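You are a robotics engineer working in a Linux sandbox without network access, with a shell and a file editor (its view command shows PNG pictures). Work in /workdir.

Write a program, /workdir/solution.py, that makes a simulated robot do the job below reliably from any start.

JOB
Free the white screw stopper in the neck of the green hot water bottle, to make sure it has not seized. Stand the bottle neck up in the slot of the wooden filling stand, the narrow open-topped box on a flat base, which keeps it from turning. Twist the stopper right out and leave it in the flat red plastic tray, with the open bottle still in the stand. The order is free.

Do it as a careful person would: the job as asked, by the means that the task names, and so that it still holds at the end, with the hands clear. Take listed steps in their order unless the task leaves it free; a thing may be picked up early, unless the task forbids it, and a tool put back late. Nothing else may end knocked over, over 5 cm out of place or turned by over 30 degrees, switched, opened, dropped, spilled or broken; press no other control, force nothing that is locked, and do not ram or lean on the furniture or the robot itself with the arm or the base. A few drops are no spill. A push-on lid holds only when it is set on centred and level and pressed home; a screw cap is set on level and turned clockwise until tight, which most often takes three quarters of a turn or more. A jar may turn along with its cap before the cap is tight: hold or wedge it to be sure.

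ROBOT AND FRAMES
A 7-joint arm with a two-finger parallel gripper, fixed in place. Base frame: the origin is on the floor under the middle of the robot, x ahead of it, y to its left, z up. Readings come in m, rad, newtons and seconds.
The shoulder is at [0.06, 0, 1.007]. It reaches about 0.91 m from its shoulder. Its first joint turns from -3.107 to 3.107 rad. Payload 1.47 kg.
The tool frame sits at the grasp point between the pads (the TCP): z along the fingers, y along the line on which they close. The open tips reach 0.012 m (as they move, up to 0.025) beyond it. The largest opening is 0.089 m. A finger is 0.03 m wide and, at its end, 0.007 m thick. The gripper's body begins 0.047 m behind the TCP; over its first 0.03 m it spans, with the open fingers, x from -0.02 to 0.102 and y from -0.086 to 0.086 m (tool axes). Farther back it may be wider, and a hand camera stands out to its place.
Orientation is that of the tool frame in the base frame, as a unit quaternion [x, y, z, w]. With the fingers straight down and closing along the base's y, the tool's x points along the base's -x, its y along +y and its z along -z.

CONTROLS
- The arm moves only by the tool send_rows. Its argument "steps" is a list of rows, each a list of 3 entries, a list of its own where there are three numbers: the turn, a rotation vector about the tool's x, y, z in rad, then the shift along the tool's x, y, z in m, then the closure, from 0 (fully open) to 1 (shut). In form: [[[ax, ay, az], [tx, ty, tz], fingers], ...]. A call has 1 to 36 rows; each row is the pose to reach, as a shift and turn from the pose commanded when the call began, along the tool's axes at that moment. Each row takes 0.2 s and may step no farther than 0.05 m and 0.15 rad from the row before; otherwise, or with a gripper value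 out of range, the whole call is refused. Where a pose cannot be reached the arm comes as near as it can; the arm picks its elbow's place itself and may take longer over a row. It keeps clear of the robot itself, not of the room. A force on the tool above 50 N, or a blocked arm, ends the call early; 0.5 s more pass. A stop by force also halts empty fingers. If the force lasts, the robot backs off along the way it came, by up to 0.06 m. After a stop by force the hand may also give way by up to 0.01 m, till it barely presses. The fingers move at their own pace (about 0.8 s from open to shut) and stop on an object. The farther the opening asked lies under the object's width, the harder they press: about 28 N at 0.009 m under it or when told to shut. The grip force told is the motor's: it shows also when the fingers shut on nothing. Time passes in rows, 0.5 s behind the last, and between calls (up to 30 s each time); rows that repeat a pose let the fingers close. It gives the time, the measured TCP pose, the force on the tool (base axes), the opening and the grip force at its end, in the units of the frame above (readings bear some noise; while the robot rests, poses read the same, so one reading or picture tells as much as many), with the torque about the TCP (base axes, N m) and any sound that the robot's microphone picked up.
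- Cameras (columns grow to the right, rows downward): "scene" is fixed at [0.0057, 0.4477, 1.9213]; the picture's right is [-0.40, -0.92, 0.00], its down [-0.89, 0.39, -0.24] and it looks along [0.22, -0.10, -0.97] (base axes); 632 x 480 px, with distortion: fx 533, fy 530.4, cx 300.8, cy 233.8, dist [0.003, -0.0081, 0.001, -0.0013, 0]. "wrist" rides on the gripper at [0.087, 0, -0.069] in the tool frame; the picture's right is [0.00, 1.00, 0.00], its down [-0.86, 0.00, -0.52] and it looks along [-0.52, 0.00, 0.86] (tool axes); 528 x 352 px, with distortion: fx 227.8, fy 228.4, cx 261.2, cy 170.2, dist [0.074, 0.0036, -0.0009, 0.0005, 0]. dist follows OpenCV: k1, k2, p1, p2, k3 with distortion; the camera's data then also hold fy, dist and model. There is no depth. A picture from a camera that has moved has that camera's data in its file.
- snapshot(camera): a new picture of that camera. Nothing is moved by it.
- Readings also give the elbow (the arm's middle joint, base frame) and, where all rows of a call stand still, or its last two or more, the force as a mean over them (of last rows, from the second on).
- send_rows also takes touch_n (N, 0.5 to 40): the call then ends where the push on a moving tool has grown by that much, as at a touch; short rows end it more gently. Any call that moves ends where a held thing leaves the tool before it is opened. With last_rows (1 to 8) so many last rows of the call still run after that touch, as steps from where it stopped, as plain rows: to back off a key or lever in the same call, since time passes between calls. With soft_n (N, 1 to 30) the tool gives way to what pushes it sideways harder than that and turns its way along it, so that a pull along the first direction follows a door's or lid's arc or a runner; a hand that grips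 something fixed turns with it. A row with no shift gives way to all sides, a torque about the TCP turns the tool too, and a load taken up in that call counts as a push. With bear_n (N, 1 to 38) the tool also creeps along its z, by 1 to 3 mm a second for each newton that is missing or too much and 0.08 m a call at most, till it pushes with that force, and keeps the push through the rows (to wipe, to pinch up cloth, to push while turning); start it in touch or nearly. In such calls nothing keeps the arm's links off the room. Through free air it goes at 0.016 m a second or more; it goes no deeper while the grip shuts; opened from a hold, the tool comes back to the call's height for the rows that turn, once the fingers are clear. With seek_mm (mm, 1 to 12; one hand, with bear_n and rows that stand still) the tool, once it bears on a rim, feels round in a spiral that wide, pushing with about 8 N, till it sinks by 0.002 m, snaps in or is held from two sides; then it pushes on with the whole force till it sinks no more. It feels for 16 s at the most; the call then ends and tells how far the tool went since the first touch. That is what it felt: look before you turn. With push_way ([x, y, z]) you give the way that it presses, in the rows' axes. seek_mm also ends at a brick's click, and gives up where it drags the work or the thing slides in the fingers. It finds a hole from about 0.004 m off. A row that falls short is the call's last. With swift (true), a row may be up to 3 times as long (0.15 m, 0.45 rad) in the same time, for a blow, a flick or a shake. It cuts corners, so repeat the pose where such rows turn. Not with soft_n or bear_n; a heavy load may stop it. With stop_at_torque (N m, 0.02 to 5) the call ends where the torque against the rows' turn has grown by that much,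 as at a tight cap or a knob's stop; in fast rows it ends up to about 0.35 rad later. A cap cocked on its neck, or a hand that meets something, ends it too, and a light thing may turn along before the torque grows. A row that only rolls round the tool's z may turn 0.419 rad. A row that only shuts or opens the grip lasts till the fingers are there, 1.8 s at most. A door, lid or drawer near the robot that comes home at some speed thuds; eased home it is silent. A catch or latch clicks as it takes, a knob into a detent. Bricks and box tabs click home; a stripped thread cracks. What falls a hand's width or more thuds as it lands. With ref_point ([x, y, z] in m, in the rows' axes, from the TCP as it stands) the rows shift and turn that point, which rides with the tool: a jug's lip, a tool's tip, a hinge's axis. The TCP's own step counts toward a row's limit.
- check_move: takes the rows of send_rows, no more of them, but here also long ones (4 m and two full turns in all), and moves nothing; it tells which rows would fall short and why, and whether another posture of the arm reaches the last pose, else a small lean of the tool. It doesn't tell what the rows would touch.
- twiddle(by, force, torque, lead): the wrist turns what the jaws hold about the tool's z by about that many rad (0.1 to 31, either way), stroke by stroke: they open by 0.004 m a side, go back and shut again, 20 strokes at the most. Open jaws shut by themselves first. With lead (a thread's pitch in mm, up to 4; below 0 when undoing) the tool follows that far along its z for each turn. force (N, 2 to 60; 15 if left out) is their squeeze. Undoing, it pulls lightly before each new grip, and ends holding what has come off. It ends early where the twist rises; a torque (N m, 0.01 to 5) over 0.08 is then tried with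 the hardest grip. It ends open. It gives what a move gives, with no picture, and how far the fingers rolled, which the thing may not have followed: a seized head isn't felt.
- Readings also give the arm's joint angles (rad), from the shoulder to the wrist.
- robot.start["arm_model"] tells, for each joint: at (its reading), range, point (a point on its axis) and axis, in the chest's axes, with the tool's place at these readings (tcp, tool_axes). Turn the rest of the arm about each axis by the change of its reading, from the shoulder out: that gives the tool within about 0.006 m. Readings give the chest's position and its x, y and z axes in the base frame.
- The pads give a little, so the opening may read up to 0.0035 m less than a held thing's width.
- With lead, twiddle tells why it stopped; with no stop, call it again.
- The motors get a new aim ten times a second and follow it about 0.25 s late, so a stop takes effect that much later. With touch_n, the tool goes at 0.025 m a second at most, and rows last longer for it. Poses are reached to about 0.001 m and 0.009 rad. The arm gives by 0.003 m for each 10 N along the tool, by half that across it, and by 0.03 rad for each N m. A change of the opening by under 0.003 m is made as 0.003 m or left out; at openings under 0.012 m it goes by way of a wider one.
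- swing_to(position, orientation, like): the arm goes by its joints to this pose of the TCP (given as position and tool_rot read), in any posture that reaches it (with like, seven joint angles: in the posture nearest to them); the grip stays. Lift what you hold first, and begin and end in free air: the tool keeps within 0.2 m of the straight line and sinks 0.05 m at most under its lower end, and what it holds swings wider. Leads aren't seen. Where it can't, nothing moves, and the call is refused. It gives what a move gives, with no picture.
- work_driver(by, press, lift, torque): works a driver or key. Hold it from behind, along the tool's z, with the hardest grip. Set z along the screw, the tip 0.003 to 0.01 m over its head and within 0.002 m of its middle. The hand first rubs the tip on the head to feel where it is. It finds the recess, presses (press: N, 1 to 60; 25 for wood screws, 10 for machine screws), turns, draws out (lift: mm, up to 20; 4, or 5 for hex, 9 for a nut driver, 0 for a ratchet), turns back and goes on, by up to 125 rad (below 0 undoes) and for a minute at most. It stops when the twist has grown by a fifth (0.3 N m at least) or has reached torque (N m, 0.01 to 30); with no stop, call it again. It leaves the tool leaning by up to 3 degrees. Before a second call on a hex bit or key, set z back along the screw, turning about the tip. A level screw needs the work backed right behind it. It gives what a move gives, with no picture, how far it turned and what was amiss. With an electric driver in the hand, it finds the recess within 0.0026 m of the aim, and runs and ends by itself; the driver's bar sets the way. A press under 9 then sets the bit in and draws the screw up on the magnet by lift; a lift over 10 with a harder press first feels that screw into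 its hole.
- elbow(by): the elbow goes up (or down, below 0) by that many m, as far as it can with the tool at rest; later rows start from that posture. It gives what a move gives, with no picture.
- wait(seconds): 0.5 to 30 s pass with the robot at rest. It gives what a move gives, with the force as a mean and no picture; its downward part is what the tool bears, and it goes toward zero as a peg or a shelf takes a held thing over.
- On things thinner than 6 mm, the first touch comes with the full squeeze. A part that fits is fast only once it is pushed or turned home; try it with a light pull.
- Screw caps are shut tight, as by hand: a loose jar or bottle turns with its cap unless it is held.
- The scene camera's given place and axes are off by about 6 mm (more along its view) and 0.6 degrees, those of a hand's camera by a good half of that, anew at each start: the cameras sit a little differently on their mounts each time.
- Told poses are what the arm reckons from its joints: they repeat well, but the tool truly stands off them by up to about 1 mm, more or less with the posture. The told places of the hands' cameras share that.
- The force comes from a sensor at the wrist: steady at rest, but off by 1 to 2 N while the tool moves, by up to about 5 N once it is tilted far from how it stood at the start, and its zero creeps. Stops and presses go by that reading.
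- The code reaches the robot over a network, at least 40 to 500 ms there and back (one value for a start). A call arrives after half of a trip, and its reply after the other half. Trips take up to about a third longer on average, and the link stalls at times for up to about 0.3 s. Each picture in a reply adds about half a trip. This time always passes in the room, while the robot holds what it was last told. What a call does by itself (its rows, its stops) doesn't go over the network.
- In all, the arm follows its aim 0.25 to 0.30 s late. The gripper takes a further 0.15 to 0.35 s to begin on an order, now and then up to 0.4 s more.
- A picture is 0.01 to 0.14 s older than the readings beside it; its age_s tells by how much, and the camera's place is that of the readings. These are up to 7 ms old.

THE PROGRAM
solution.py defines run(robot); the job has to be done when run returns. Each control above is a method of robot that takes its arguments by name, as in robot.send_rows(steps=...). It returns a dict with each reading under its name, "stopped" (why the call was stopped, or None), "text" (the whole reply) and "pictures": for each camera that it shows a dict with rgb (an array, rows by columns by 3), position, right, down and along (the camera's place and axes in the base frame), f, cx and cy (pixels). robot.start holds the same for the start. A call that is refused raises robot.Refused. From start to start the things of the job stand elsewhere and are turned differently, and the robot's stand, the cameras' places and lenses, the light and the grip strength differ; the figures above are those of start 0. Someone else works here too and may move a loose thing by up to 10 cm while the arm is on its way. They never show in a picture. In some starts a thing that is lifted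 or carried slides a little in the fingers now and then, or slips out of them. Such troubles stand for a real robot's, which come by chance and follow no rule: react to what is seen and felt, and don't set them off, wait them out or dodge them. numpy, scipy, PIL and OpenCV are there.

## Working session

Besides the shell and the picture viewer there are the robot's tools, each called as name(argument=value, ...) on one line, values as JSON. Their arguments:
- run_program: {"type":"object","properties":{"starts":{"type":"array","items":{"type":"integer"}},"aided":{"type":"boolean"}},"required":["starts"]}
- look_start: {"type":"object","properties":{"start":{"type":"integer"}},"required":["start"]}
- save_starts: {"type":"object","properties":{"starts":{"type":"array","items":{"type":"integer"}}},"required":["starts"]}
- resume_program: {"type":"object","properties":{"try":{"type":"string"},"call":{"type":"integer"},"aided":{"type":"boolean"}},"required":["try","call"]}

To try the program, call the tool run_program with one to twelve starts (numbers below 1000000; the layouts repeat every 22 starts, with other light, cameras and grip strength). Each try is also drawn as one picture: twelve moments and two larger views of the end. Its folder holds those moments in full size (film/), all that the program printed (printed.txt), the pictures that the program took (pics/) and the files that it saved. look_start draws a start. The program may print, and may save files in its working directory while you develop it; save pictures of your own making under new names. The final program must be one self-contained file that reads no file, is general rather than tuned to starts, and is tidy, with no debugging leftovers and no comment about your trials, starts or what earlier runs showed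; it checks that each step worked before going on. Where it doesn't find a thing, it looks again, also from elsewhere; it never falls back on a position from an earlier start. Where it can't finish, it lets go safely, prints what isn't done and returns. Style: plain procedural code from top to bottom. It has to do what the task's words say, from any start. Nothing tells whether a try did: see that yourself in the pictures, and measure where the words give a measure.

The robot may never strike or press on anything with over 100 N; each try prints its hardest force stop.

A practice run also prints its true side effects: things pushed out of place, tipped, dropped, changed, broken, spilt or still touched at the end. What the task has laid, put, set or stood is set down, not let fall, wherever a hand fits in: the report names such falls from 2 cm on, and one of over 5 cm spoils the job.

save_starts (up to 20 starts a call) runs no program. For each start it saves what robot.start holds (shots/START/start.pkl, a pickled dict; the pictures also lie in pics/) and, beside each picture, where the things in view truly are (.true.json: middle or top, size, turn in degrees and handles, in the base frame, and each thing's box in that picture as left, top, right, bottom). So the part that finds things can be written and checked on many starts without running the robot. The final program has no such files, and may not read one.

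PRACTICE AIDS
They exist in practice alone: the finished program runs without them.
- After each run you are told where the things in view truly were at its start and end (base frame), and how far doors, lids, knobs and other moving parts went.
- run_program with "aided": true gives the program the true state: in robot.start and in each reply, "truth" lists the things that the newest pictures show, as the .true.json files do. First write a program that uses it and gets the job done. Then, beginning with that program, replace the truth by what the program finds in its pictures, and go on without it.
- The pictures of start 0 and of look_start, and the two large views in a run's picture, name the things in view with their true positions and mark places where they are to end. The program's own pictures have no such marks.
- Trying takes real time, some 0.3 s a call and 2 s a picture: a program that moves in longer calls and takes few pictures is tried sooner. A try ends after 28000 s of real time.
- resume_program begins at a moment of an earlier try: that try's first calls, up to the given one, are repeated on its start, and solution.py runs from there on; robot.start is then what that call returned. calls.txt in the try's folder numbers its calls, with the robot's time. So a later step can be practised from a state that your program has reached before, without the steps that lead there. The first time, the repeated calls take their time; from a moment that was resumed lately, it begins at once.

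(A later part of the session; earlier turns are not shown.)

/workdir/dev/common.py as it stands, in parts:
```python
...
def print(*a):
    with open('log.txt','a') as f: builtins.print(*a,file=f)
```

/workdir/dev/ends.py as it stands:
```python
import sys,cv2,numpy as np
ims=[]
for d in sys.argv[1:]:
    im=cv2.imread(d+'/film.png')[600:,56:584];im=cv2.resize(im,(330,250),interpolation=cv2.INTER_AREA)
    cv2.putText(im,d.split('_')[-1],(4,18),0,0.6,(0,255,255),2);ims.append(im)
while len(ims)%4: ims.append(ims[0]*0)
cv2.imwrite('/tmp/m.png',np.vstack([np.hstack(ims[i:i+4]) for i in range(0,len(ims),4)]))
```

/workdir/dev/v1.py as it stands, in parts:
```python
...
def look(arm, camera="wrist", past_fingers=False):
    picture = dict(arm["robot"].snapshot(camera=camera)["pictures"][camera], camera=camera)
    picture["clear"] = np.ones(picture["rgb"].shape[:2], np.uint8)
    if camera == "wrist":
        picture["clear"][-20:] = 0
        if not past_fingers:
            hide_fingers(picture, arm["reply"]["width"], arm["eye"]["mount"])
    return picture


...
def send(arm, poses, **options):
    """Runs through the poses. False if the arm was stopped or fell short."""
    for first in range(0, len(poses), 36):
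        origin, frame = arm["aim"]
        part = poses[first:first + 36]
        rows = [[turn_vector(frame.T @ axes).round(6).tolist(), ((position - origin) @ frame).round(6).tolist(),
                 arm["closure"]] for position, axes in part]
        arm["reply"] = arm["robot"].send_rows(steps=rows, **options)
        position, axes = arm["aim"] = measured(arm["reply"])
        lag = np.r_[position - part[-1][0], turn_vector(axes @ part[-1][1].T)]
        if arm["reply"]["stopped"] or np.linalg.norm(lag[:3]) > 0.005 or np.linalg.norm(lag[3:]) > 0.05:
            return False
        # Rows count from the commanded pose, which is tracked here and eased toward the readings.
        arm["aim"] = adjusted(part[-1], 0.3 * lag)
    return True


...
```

View /tmp/m.png

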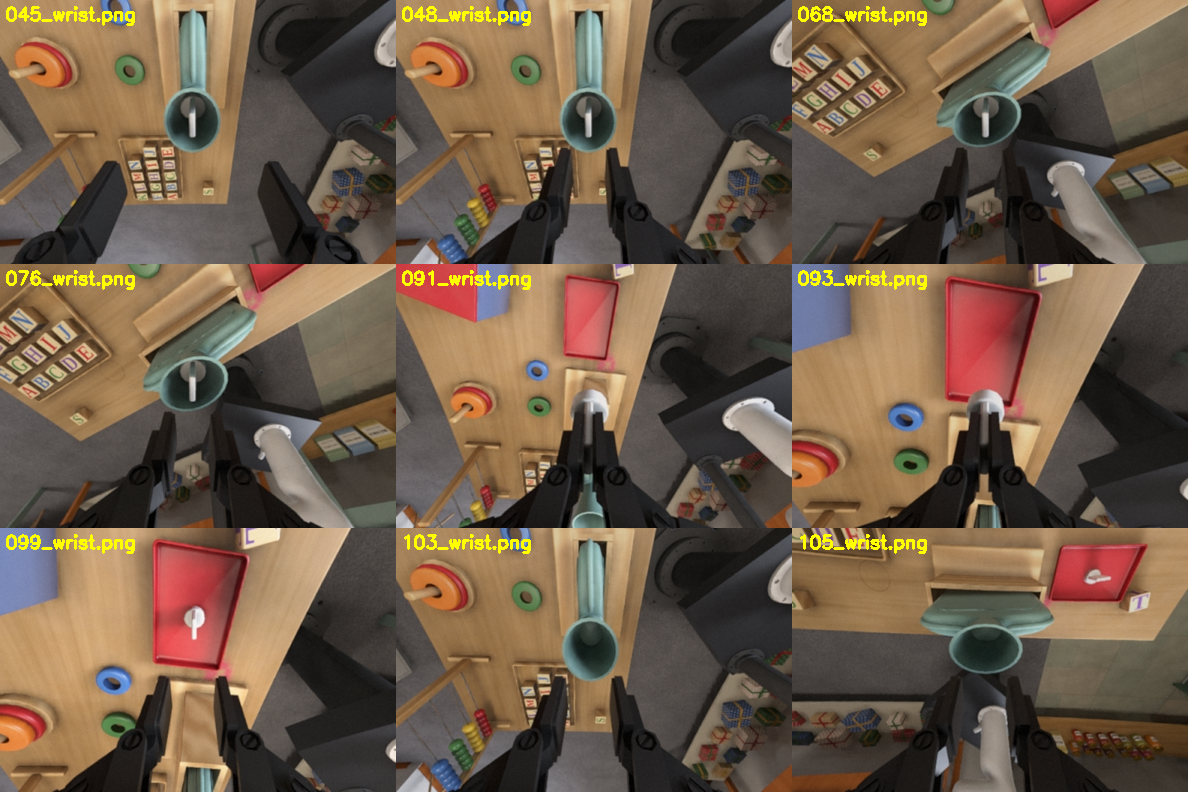

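run_program(starts=[69,70,1171,20312,30013,400034,500045,600015,700027,987654,20,21])

```text
start 69: the program ran to its end; ended at 165 s after 86 calls; force stops 0; side effects: none; picture: runs/021_start69/film.png
truly, at the start (base frame, m): hot water bottle middle [0.127, 0.559, 0.878], turned 168.0 degrees; filling stand slot top [0.368, 0.438, 0.738], turned -45.0 degrees; hot water bottle stopper middle [0.127, 0.559, 1.011], turned 167.0 degrees; finished plaques tray middle [0.574, 0.282, 0.73], turned -45.0 degrees
truly, at the end (base frame, m): hot water bottle middle [0.37, 0.436, 0.896], turned 138.0 degrees; hot water bottle stopper middle [0.574, 0.281, 0.753], turned -38.0 degrees; finished plaques tray middle [0.574, 0.282, 0.73], turned -45.0 degrees
truly, parts that move: pop-up box lid turns from 0 (shut) to 100 (open) degrees: 0.2 at the start, 0.2 to 0.2 on the way, 0.2 at the end; pop-up box crank turns from 0 (shut) to 360 (open) degrees: 0.5 at the start, 0.5 to 0.5 on the way, 0.5 at the end
Done: the open bottle stands in the slot and the stopper is in the tray.

start 70: the program ran to its end; ended at 166 s after 78 calls; force stops 0; side effects: none; picture: runs/021_start70/film.png
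truly, at the start (base frame, m): hot water bottle middle [0.084, 0.606, 0.878], turned 113.0 degrees; filling stand slot top [0.297, 0.439, 0.738], turned -45.0 degrees; hot water bottle stopper middle [0.084, 0.606, 1.011], turned 113.0 degrees; finished plaques tray middle [0.503, 0.282, 0.73], turned -45.0 degrees
truly, at the end (base frame, m): hot water bottle middle [0.296, 0.436, 0.896], turned 137.0 degrees; hot water bottle stopper middle [0.502, 0.284, 0.753], turned -36.0 degrees; finished plaques tray middle [0.503, 0.282, 0.73], turned -45.0 degrees
truly, parts that move: pop-up box lid turns from 0 (shut) to 100 (open) degrees: 0.2 at the start, 0.2 to 0.2 on the way, 0.2 at the end; pop-up box crank turns from 0 (shut) to 360 (open) degrees: 0.5 at the start, 0.5 to 0.5 on the way, 0.5 at the end
Done: the open bottle stands in the slot and the stopper is in the tray.

start 1171: the program ran to its end; ended at 177 s after 80 calls; force stops 0; side effects: none; picture: runs/021_start1171/film.png
truly, at the start (base frame, m): hot water bottle middle [0.172, 0.465, 0.878], turned 90.0 degrees; filling stand slot top [0.403, 0.333, 0.738], turned -45.0 degrees; hot water bottle stopper middle [0.172, 0.465, 1.011], turned 90.0 degrees; finished plaques tray middle [0.609, 0.176, 0.73], turned -45.0 degrees
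truly, at the end (base frame, m): hot water bottle middle [0.404, 0.33, 0.896], turned 138.0 degrees; hot water bottle stopper middle [0.609, 0.175, 0.753], turned -37.0 degrees; finished plaques tray middle [0.609, 0.176, 0.73], turned -45.0 degrees
truly, parts that move: pop-up box lid turns from 0 (shut) to 100 (open) degrees: 0.2 at the start, 0.2 to 0.2 on the way, 0.2 at the end; pop-up box crank turns from 0 (shut) to 360 (open) degrees: 0.5 at the start, 0.5 to 0.5 on the way, 0.5 at the end
Done: the open bottle stands in the slot and the stopper is in the tray.

start 20312: the program ran to its end; ended at 164 s after 78 calls; force stops 0; side effects: none; picture: runs/021_start20312/film.png
truly, at the start (base frame, m): hot water bottle middle [0.05, 0.605, 0.878], turned -76.0 degrees; filling stand slot top [0.297, 0.439, 0.738], turned -45.0 degrees; hot water bottle stopper middle [0.05, 0.605, 1.011], turned -76.0 degrees; finished plaques tray middle [0.503, 0.282, 0.73], turned -45.0 degrees
truly, at the end (base frame, m): hot water bottle middle [0.294, 0.44, 0.896], turned -42.0 degrees; hot water bottle stopper middle [0.503, 0.284, 0.753], turned 143.0 degrees; finished plaques tray middle [0.503, 0.282, 0.73], turned -45.0 degrees
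truly, parts that move: pop-up box lid turns from 0 (shut) to 100 (open) degrees: 0.2 at the start, 0.2 to 0.2 on the way, 0.2 at the end; pop-up box crank turns from 0 (shut) to 360 (open) degrees: 0.5 at the start, 0.5 to 0.5 on the way, 0.5 at the end
Done: the open bottle stands in the slot and the stopper is in the tray.

start 30013: the program ran to its end; ended at 159 s after 80 calls; force stops 0; side effects: none; picture: runs/021_start30013/film.png
truly, at the start (base frame, m): hot water bottle middle [0.172, 0.465, 0.878], turned 90.0 degrees; filling stand slot top [0.403, 0.333, 0.738], turned -45.0 degrees; hot water bottle stopper middle [0.172, 0.465, 1.011], turned 90.0 degrees; finished plaques tray middle [0.609, 0.176, 0.73], turned -45.0 degrees
truly, at the end (base frame, m): hot water bottle middle [0.403, 0.328, 0.896], turned 137.0 degrees; hot water bottle stopper middle [0.609, 0.174, 0.753], turned -36.0 degrees; finished plaques tray middle [0.609, 0.177, 0.73], turned -45.0 degrees
truly, parts that move: pop-up box lid turns from 0 (shut) to 100 (open) degrees: 0.2 at the start, 0.2 to 0.2 on the way, 0.2 at the end; pop-up box crank turns from 0 (shut) to 360 (open) degrees: 0.5 at the start, 0.5 to 0.5 on the way, 0.5 at the end
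Done: the open bottle stands in the slot and the stopper is in the tray.

start 400034: the program ran to its end; ended at 156 s after 78 calls; force stops 0; side effects: none; picture: runs/021_start400034/film.png
truly, at the start (base frame, m): hot water bottle middle [0.174, 0.53, 0.878], turned -45.0 degrees; filling stand slot top [0.438, 0.368, 0.738], turned -45.0 degrees; hot water bottle stopper middle [0.174, 0.53, 1.011], turned -45.0 degrees; finished plaques tray middle [0.644, 0.212, 0.73], turned -45.0 degrees
truly, at the end (base frame, m): hot water bottle middle [0.438, 0.369, 0.896], turned -42.0 degrees; hot water bottle stopper middle [0.644, 0.213, 0.753], turned 143.0 degrees; finished plaques tray middle [0.644, 0.212, 0.73], turned -45.0 degrees
truly, parts that move: pop-up box lid turns from 0 (shut) to 100 (open) degrees: 0.2 at the start, 0.2 to 0.2 on the way, 0.2 at the end; pop-up box crank turns from 0 (shut) to 360 (open) degrees: 0.5 at the start, 0.5 to 0.5 on the way, 0.5 at the end
Done: the open bottle stands in the slot and the stopper is in the tray.

start 500045: the program ran to its end; ended at 154 s after 80 calls; force stops 0; side effects: none; picture: runs/021_start500045/film.png
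truly, at the start (base frame, m): hot water bottle middle [0.174, 0.543, 0.878], turned 87.0 degrees; filling stand slot top [0.438, 0.368, 0.738], turned -45.0 degrees; hot water bottle stopper middle [0.174, 0.543, 1.011], turned 87.0 degrees; finished plaques tray middle [0.644, 0.211, 0.73], turned -45.0 degrees
truly, at the end (base frame, m): hot water bottle middle [0.44, 0.366, 0.896], turned 138.0 degrees; hot water bottle stopper middle [0.645, 0.209, 0.753], turned -38.0 degrees; finished plaques tray middle [0.644, 0.211, 0.73], turned -45.0 degrees
truly, parts that move: pop-up box lid turns from 0 (shut) to 100 (open) degrees: 0.2 at the start, 0.2 to 0.2 on the way, 0.2 at the end
Done: the open bottle stands in the slot and the stopper is in the tray.

start 600015: the program ran to its end; ended at 164 s after 82 calls; force stops 0; side effects: none; picture: runs/021_start600015/film.png
truly, at the start (base frame, m): hot water bottle middle [0.218, 0.467, 0.878], turned -66.0 degrees; hot water bottle stopper middle [0.218, 0.467, 1.011], turned -66.0 degrees; finished plaques tray middle [0.68, 0.176, 0.73], turned -45.0 degrees
truly, at the end (base frame, m): hot water bottle middle [0.467, 0.333, 0.896], turned -44.0 degrees; hot water bottle stopper middle [0.68, 0.176, 0.753], turned 143.0 degrees; finished plaques tray middle [0.68, 0.176, 0.73], turned -45.0 degrees
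truly, parts that move: pop-up box lid turns from 0 (shut) to 100 (open) degrees: 0.2 at the start, 0.2 to 0.2 on the way, 0.2 at the end
Done: the open bottle stands in the slot and the stopper is in the tray.

start 700027: the program ran to its end; ended at 160 s after 78 calls; force stops 0; side effects: none; picture: runs/021_start700027/film.png
truly, at the start (base frame, m): hot water bottle middle [0.218, 0.467, 0.878], turned -66.0 degrees; filling stand slot top [0.474, 0.332, 0.738], turned -45.0 degrees; hot water bottle stopper middle [0.218, 0.467, 1.011], turned -66.0 degrees; finished plaques tray middle [0.68, 0.176, 0.73], turned -45.0 degrees
truly, at the end (base frame, m): hot water bottle middle [0.472, 0.334, 0.896], turned -41.0 degrees; hot water bottle stopper middle [0.681, 0.177, 0.753], turned 142.0 degrees; finished plaques tray middle [0.68, 0.176, 0.73], turned -45.0 degrees
truly, parts that move: pop-up box lid turns from 0 (shut) to 100 (open) degrees: 0.2 at the start, 0.2 to 0.2 on the way, 0.2 at the end
Done: the open bottle stands in the slot and the stopper is in the tray.

start 987654: the program ran to its end; ended at 154 s after 80 calls; force stops 0; side effects: none; picture: runs/021_start987654/film.png
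truly, at the start (base frame, m): hot water bottle middle [0.174, 0.53, 0.878], turned -45.0 degrees; filling stand slot top [0.438, 0.368, 0.738], turned -45.0 degrees; hot water bottle stopper middle [0.174, 0.53, 1.011], turned -45.0 degrees; finished plaques tray middle [0.644, 0.212, 0.73], turned -45.0 degrees
truly, at the end (base frame, m): hot water bottle middle [0.436, 0.371, 0.896], turned -42.0 degrees; hot water bottle stopper middle [0.643, 0.213, 0.753], turned 142.0 degrees; finished plaques tray middle [0.644, 0.212, 0.73], turned -45.0 degrees
truly, parts that move: pop-up box lid turns from 0 (shut) to 100 (open) degrees: 0.2 at the start, 0.2 to 0.2 on the way, 0.2 at the end; pop-up box crank turns from 0 (shut) to 360 (open) degrees: 0.5 at the start, 0.5 to 0.5 on the way, 0.5 at the end
Done: the open bottle stands in the slot and the stopper is in the tray.

start 20: the program ran to its end; ended at 169 s after 80 calls; force stops 0; side effects: none; picture: runs/021_start20/film.png
truly, at the start (base frame, m): hot water bottle middle [0.113, 0.659, 0.878], turned -42.0 degrees; filling stand slot top [0.332, 0.474, 0.738], turned -45.0 degrees; hot water bottle stopper middle [0.113, 0.659, 1.011], turned -42.0 degrees; finished plaques tray middle [0.538, 0.318, 0.73], turned -45.0 degrees
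truly, at the end (base frame, m): hot water bottle middle [0.334, 0.477, 0.896], turned -43.0 degrees; hot water bottle stopper middle [0.539, 0.32, 0.753], turned 143.0 degrees; finished plaques tray middle [0.538, 0.318, 0.73], turned -45.0 degrees
truly, parts that move: pop-up box lid turns from 0 (shut) to 100 (open) degrees: 0.2 at the start, 0.2 to 0.2 on the way, 0.2 at the end; pop-up box crank turns from 0 (shut) to 360 (open) degrees: 0.5 at the start, 0.5 to 0.5 on the way, 0.5 at the end
Done: the open bottle stands in the slot and the stopper is in the tray.

start 21: the program ran to its end; ended at 156 s after 78 calls; force stops 0; side effects: none; picture: runs/021_start21/film.png
truly, at the start (base frame, m): hot water bottle middle [0.231, 0.518, 0.878], turned -73.0 degrees; filling stand slot top [0.474, 0.333, 0.738], turned -45.0 degrees; hot water bottle stopper middle [0.231, 0.518, 1.011], turned -73.0 degrees; finished plaques tray middle [0.68, 0.176, 0.73], turned -45.0 degrees
truly, at the end (base frame, m): hot water bottle middle [0.476, 0.333, 0.896], turned -43.0 degrees; hot water bottle stopper middle [0.681, 0.178, 0.753], turned 143.0 degrees; finished plaques tray middle [0.68, 0.176, 0.73], turned -45.0 degrees
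truly, parts that move: pop-up box lid turns from 0 (shut) to 100 (open) degrees: 0.2 at the start, 0.2 to 0.2 on the way, 0.2 at the end; pop-up box crank turns from 0 (shut) to 360 (open) degrees: 0.5 at the start, 0.5 to 0.5 on the way, 0.5 at the end
Done: the open bottle stands in the slot and the stopper is in the tray.
```

```bash
cd /workdir && python3 dev/ends.py runs/021_* runs/019_start54; cmp solution.py dev/v1.py && cmp solution.py runs/021_start21/solution.py && echo same; grep -nE "open\(|pickle|truth|print\(|#" solution.py | grep -v "# -----"; cut -c1-60 runs/021_start69/calls.txt | sed -E 's/ +/ /g; s/ s / /; s/send_rows/r/; s/snapshot/pic/' | tr '\n' ';'; echo; python3 - <<'E'
import glob,re
for d in sorted(glob.glob('runs/019_*')+glob.glob('runs/02[01]_*')):
    s=''.join({'snapshot':'p','send_rows':'r','swing_to':'S','wait':'w'}[l.split()[3]] for l in open(d+'/calls.txt'))
    print(d[9:].ljust(12),s)
E
```

```text
same
14:# The workplace (m, N).
26:# The robot (m, rad).
36:# How things are handled (m, rad, N, N m).
48:# How far a fit may shift (m) and turn (rad) a thing, along and about the base's axes.
52:# The share of an outline that has to fit, and the grey levels by which a white spot has to stand out.
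118:# An outline has a row for each edge point: its place, and the normal from bright to dark.
156:# top is searched for and edges is fitted, both in the RGB mix tone. The colour has to show at
157:# patch and not at around. least is the lowest search score that counts as a find.
424:        # Rows count from the commanded pose, which is tracked here and eased toward the readings.
766:            # On the base beside the box the bottle stands just as high, but leaves the slot in sight.
926:        print("Done: the open bottle stands in the slot and the stopper is in the tray.")
928:        print(f"Stopped, as {trouble}. Not done: {'; '.join(left)}.")
932:        print(f"The hand is not clear, as {trouble}.")
1 0.1 pic;2 5.1 swing_to;3 5.2 pic;4 6.8 pic;5 11.0 swing_to;6 11.0 pic;7 16.7 swing_to;8 16.8 pic;9 17.8 pic;10 21.7 swing_to;11 21.8 pic;12 25.8 swing_to;13 25.9 pic;14 28.4 r;15 28.5 pic;16 32.6 r;17 32.7 pic;18 34.2 r;19 36.6 r;20 39.0 r;21 44.2 r;22 44.2 pic;23 48.8 r;24 48.8 pic;25 50.4 r;26 50.4 pic;27 51.9 r;28 52.0 pic;29 53.4 r;30 53.5 pic;31 60.3 r;32 60.4 pic;33 62.2 r;34 64.2 r;35 65.6 swing_to;36 65.6 pic;37 66.8 pic;38 70.1 swing_to;39 70.2 pic;40 72.6 swing_to;41 72.7 pic;42 77.8 swing_to;43 77.8 pic;44 80.8 r;45 81.7 swing_to;46 81.7 pic;47 83.3 wait;48 84.7 r;49 86.4 r;50 88.2 r;51 89.8 r;52 91.4 r;53 98.9 r;54 100.3 r;55 101.4 wait;56 102.8 r;57 104.2 r;58 106.2 r;59 107.8 r;60 112.1 swing_to;61 112.2 pic;62 113.7 wait;63 115.1 r;64 116.8 r;65 118.4 r;66 120.1 r;67 121.9 r;68 127.2 r;69 128.7 r;70 129.8 wait;71 131.8 r;72 138.8 r;73 138.9 pic;74 141.6 r;75 141.6 pic;76 144.0 r;77 148.1 r;78 149.7 r;79 152.7 r;80 152.8 pic;81 156.2 r;82 158.4 swing_to;83 158.5 pic;84 162.2 swing_to;85 162.3 pic;86 164.8 swing_to;
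start54      ppSpSppSprprprrrrprprprprprrSppSpSpSprSpwrrrrrrrwrrrrSpwrrrrrrrwrrprprrrrprSpSpS
start55      ppSpSppSprprprrrrprprprprprrSppSpSpSprSpwrrrrrrrwrrrrSpwrrrrrrrwrrprprrrrprSpSpS
start56      ppSpSppSprprprrrrprprprprprprrSppSpSpSprSpwrrrrrrrwrrrrSpwrrrrrrrwrrprprrrrprSpSpS
start57      ppSpSppSprprprrrrprprprprprprrSppSpSpSprSpwrrrrrrrwrrrrSpwrrrrrrrwrrprprrrrprSpSpS
start58      ppSpSppSprprprrrrprprprprrSppSpSpSprSpwrrrrrrrwrrrrSpwrrrrrrrwrrprprrrrprSpSpS
start59      ppSpSppSprprprrrrprprprprrSppSpSpSprSpwrrrrrrrwrrrrSpwrrrrrrrwrrprprrrrprSpSpS
start60      ppSpSppSprprprrrrprprprprprrSppSpSpSprSpwrrrrrrrwrrrrSpwrrrrrrrwrrprprrrrprSpSpS
start61      ppSpSppSprprprrrrprprprprprrSppSpSpSprSpwrrrrrrrwrrrrSpwrrrrrrrwrrprprrrrprSpSpS
start62      ppSpSppSprprprrrrprprprprrSppSpSpSprSpwrrrrrrrwrrrrSpwrrrrrrrwrrprprrrrprSpSpS
start63      ppSpSppSprprprrrrprprprprrSppSpSpSprSpwrrrrrrrwrrrrSpwrrrrrrrwrrprprrrrprSpSpS
start66      ppSpSppSprprprrrrprprprprrSppSpSpSprSpwrrrrrrrwrrrrSpwrrrrSpwrrrrrrrwrrprprrrrprSpSpS
start67      ppSpSppSprprprrrrprprprprprrSppSpSpSprSpwrrrrrrrwrrrrSpwrrrrrrrwrrprprrrrprSpSpS
start68      ppSpSppSprprprrrrprprprprprrSppSpSpSprSpwrrrrrrrwrrrrSpwrrrrrrrwrrprprrrrprSpSpS
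start1171    ppSpSppSprprprrrrprprprprprrSppSpSpSprSpwrrrrrrrwrrrrSpwrrrrrrrwrrprprrrrprSpSpS
start20      ppSpSppSprprprrrrprprprprprrSppSpSpSprSpwrrrrrrrwrrrrSpwrrrrrrrwrrprprrrrprSpSpS
start20312   ppSpSppSprprprrrrprprprprrSppSpSpSprSpwrrrrrrrwrrrrSpwrrrrrrrwrrprprrrrprSpSpS
start21      ppSpSppSprprprrrrprprprprrSppSpSpSprSpwrrrrrrrwrrrrSpwrrrrrrrwrrprprrrrprSpSpS
start30013   ppSpSppSprprprrrrprprprprprrSppSpSpSprSpwrrrrrrrwrrrrSpwrrrrrrrwrrprprrrrprSpSpS
start400034  ppSpSppSprprprrrrprprprprrSppSpSpSprSpwrrrrrrrwrrrrSpwrrrrrrrwrrprprrrrprSpSpS
start500045  ppSpSppSprprprrrrprprprprprrSppSpSpSprSpwrrrrrrrwrrrrSpwrrrrrrrwrrprprrrrprSpSpS
start600015  ppSpSppSprprprrrrprprprprprprrSppSpSpSprSpwrrrrrrrwrrrrSpwrrrrrrrwrrprprrrrprSpSpS
start69      pSppSpSppSpSprprprrrrprprprprprprrSppSpSpSprSpwrrrrrrrwrrrrSpwrrrrrrrwrrprprrrrprSpSpS
start70      ppSpSppSprprprrrrprprprprrSppSpSpSprSpwrrrrrrrwrrrrSpwrrrrrrrwrrprprrrrprSpSpS
start700027  ppSpSppSprprprrrrprprprprrSppSpSpSprSpwrrrrrrrwrrrrSpwrrrrrrrwrrprprrrrprSpSpS
start987654  ppSpSppSprprprrrrprprprprprrSppSpSpSprSpwrrrrrrrwrrrrSpwrrrrrrrwrrprprrrrprSpSpS
```

View /tmp/m.png

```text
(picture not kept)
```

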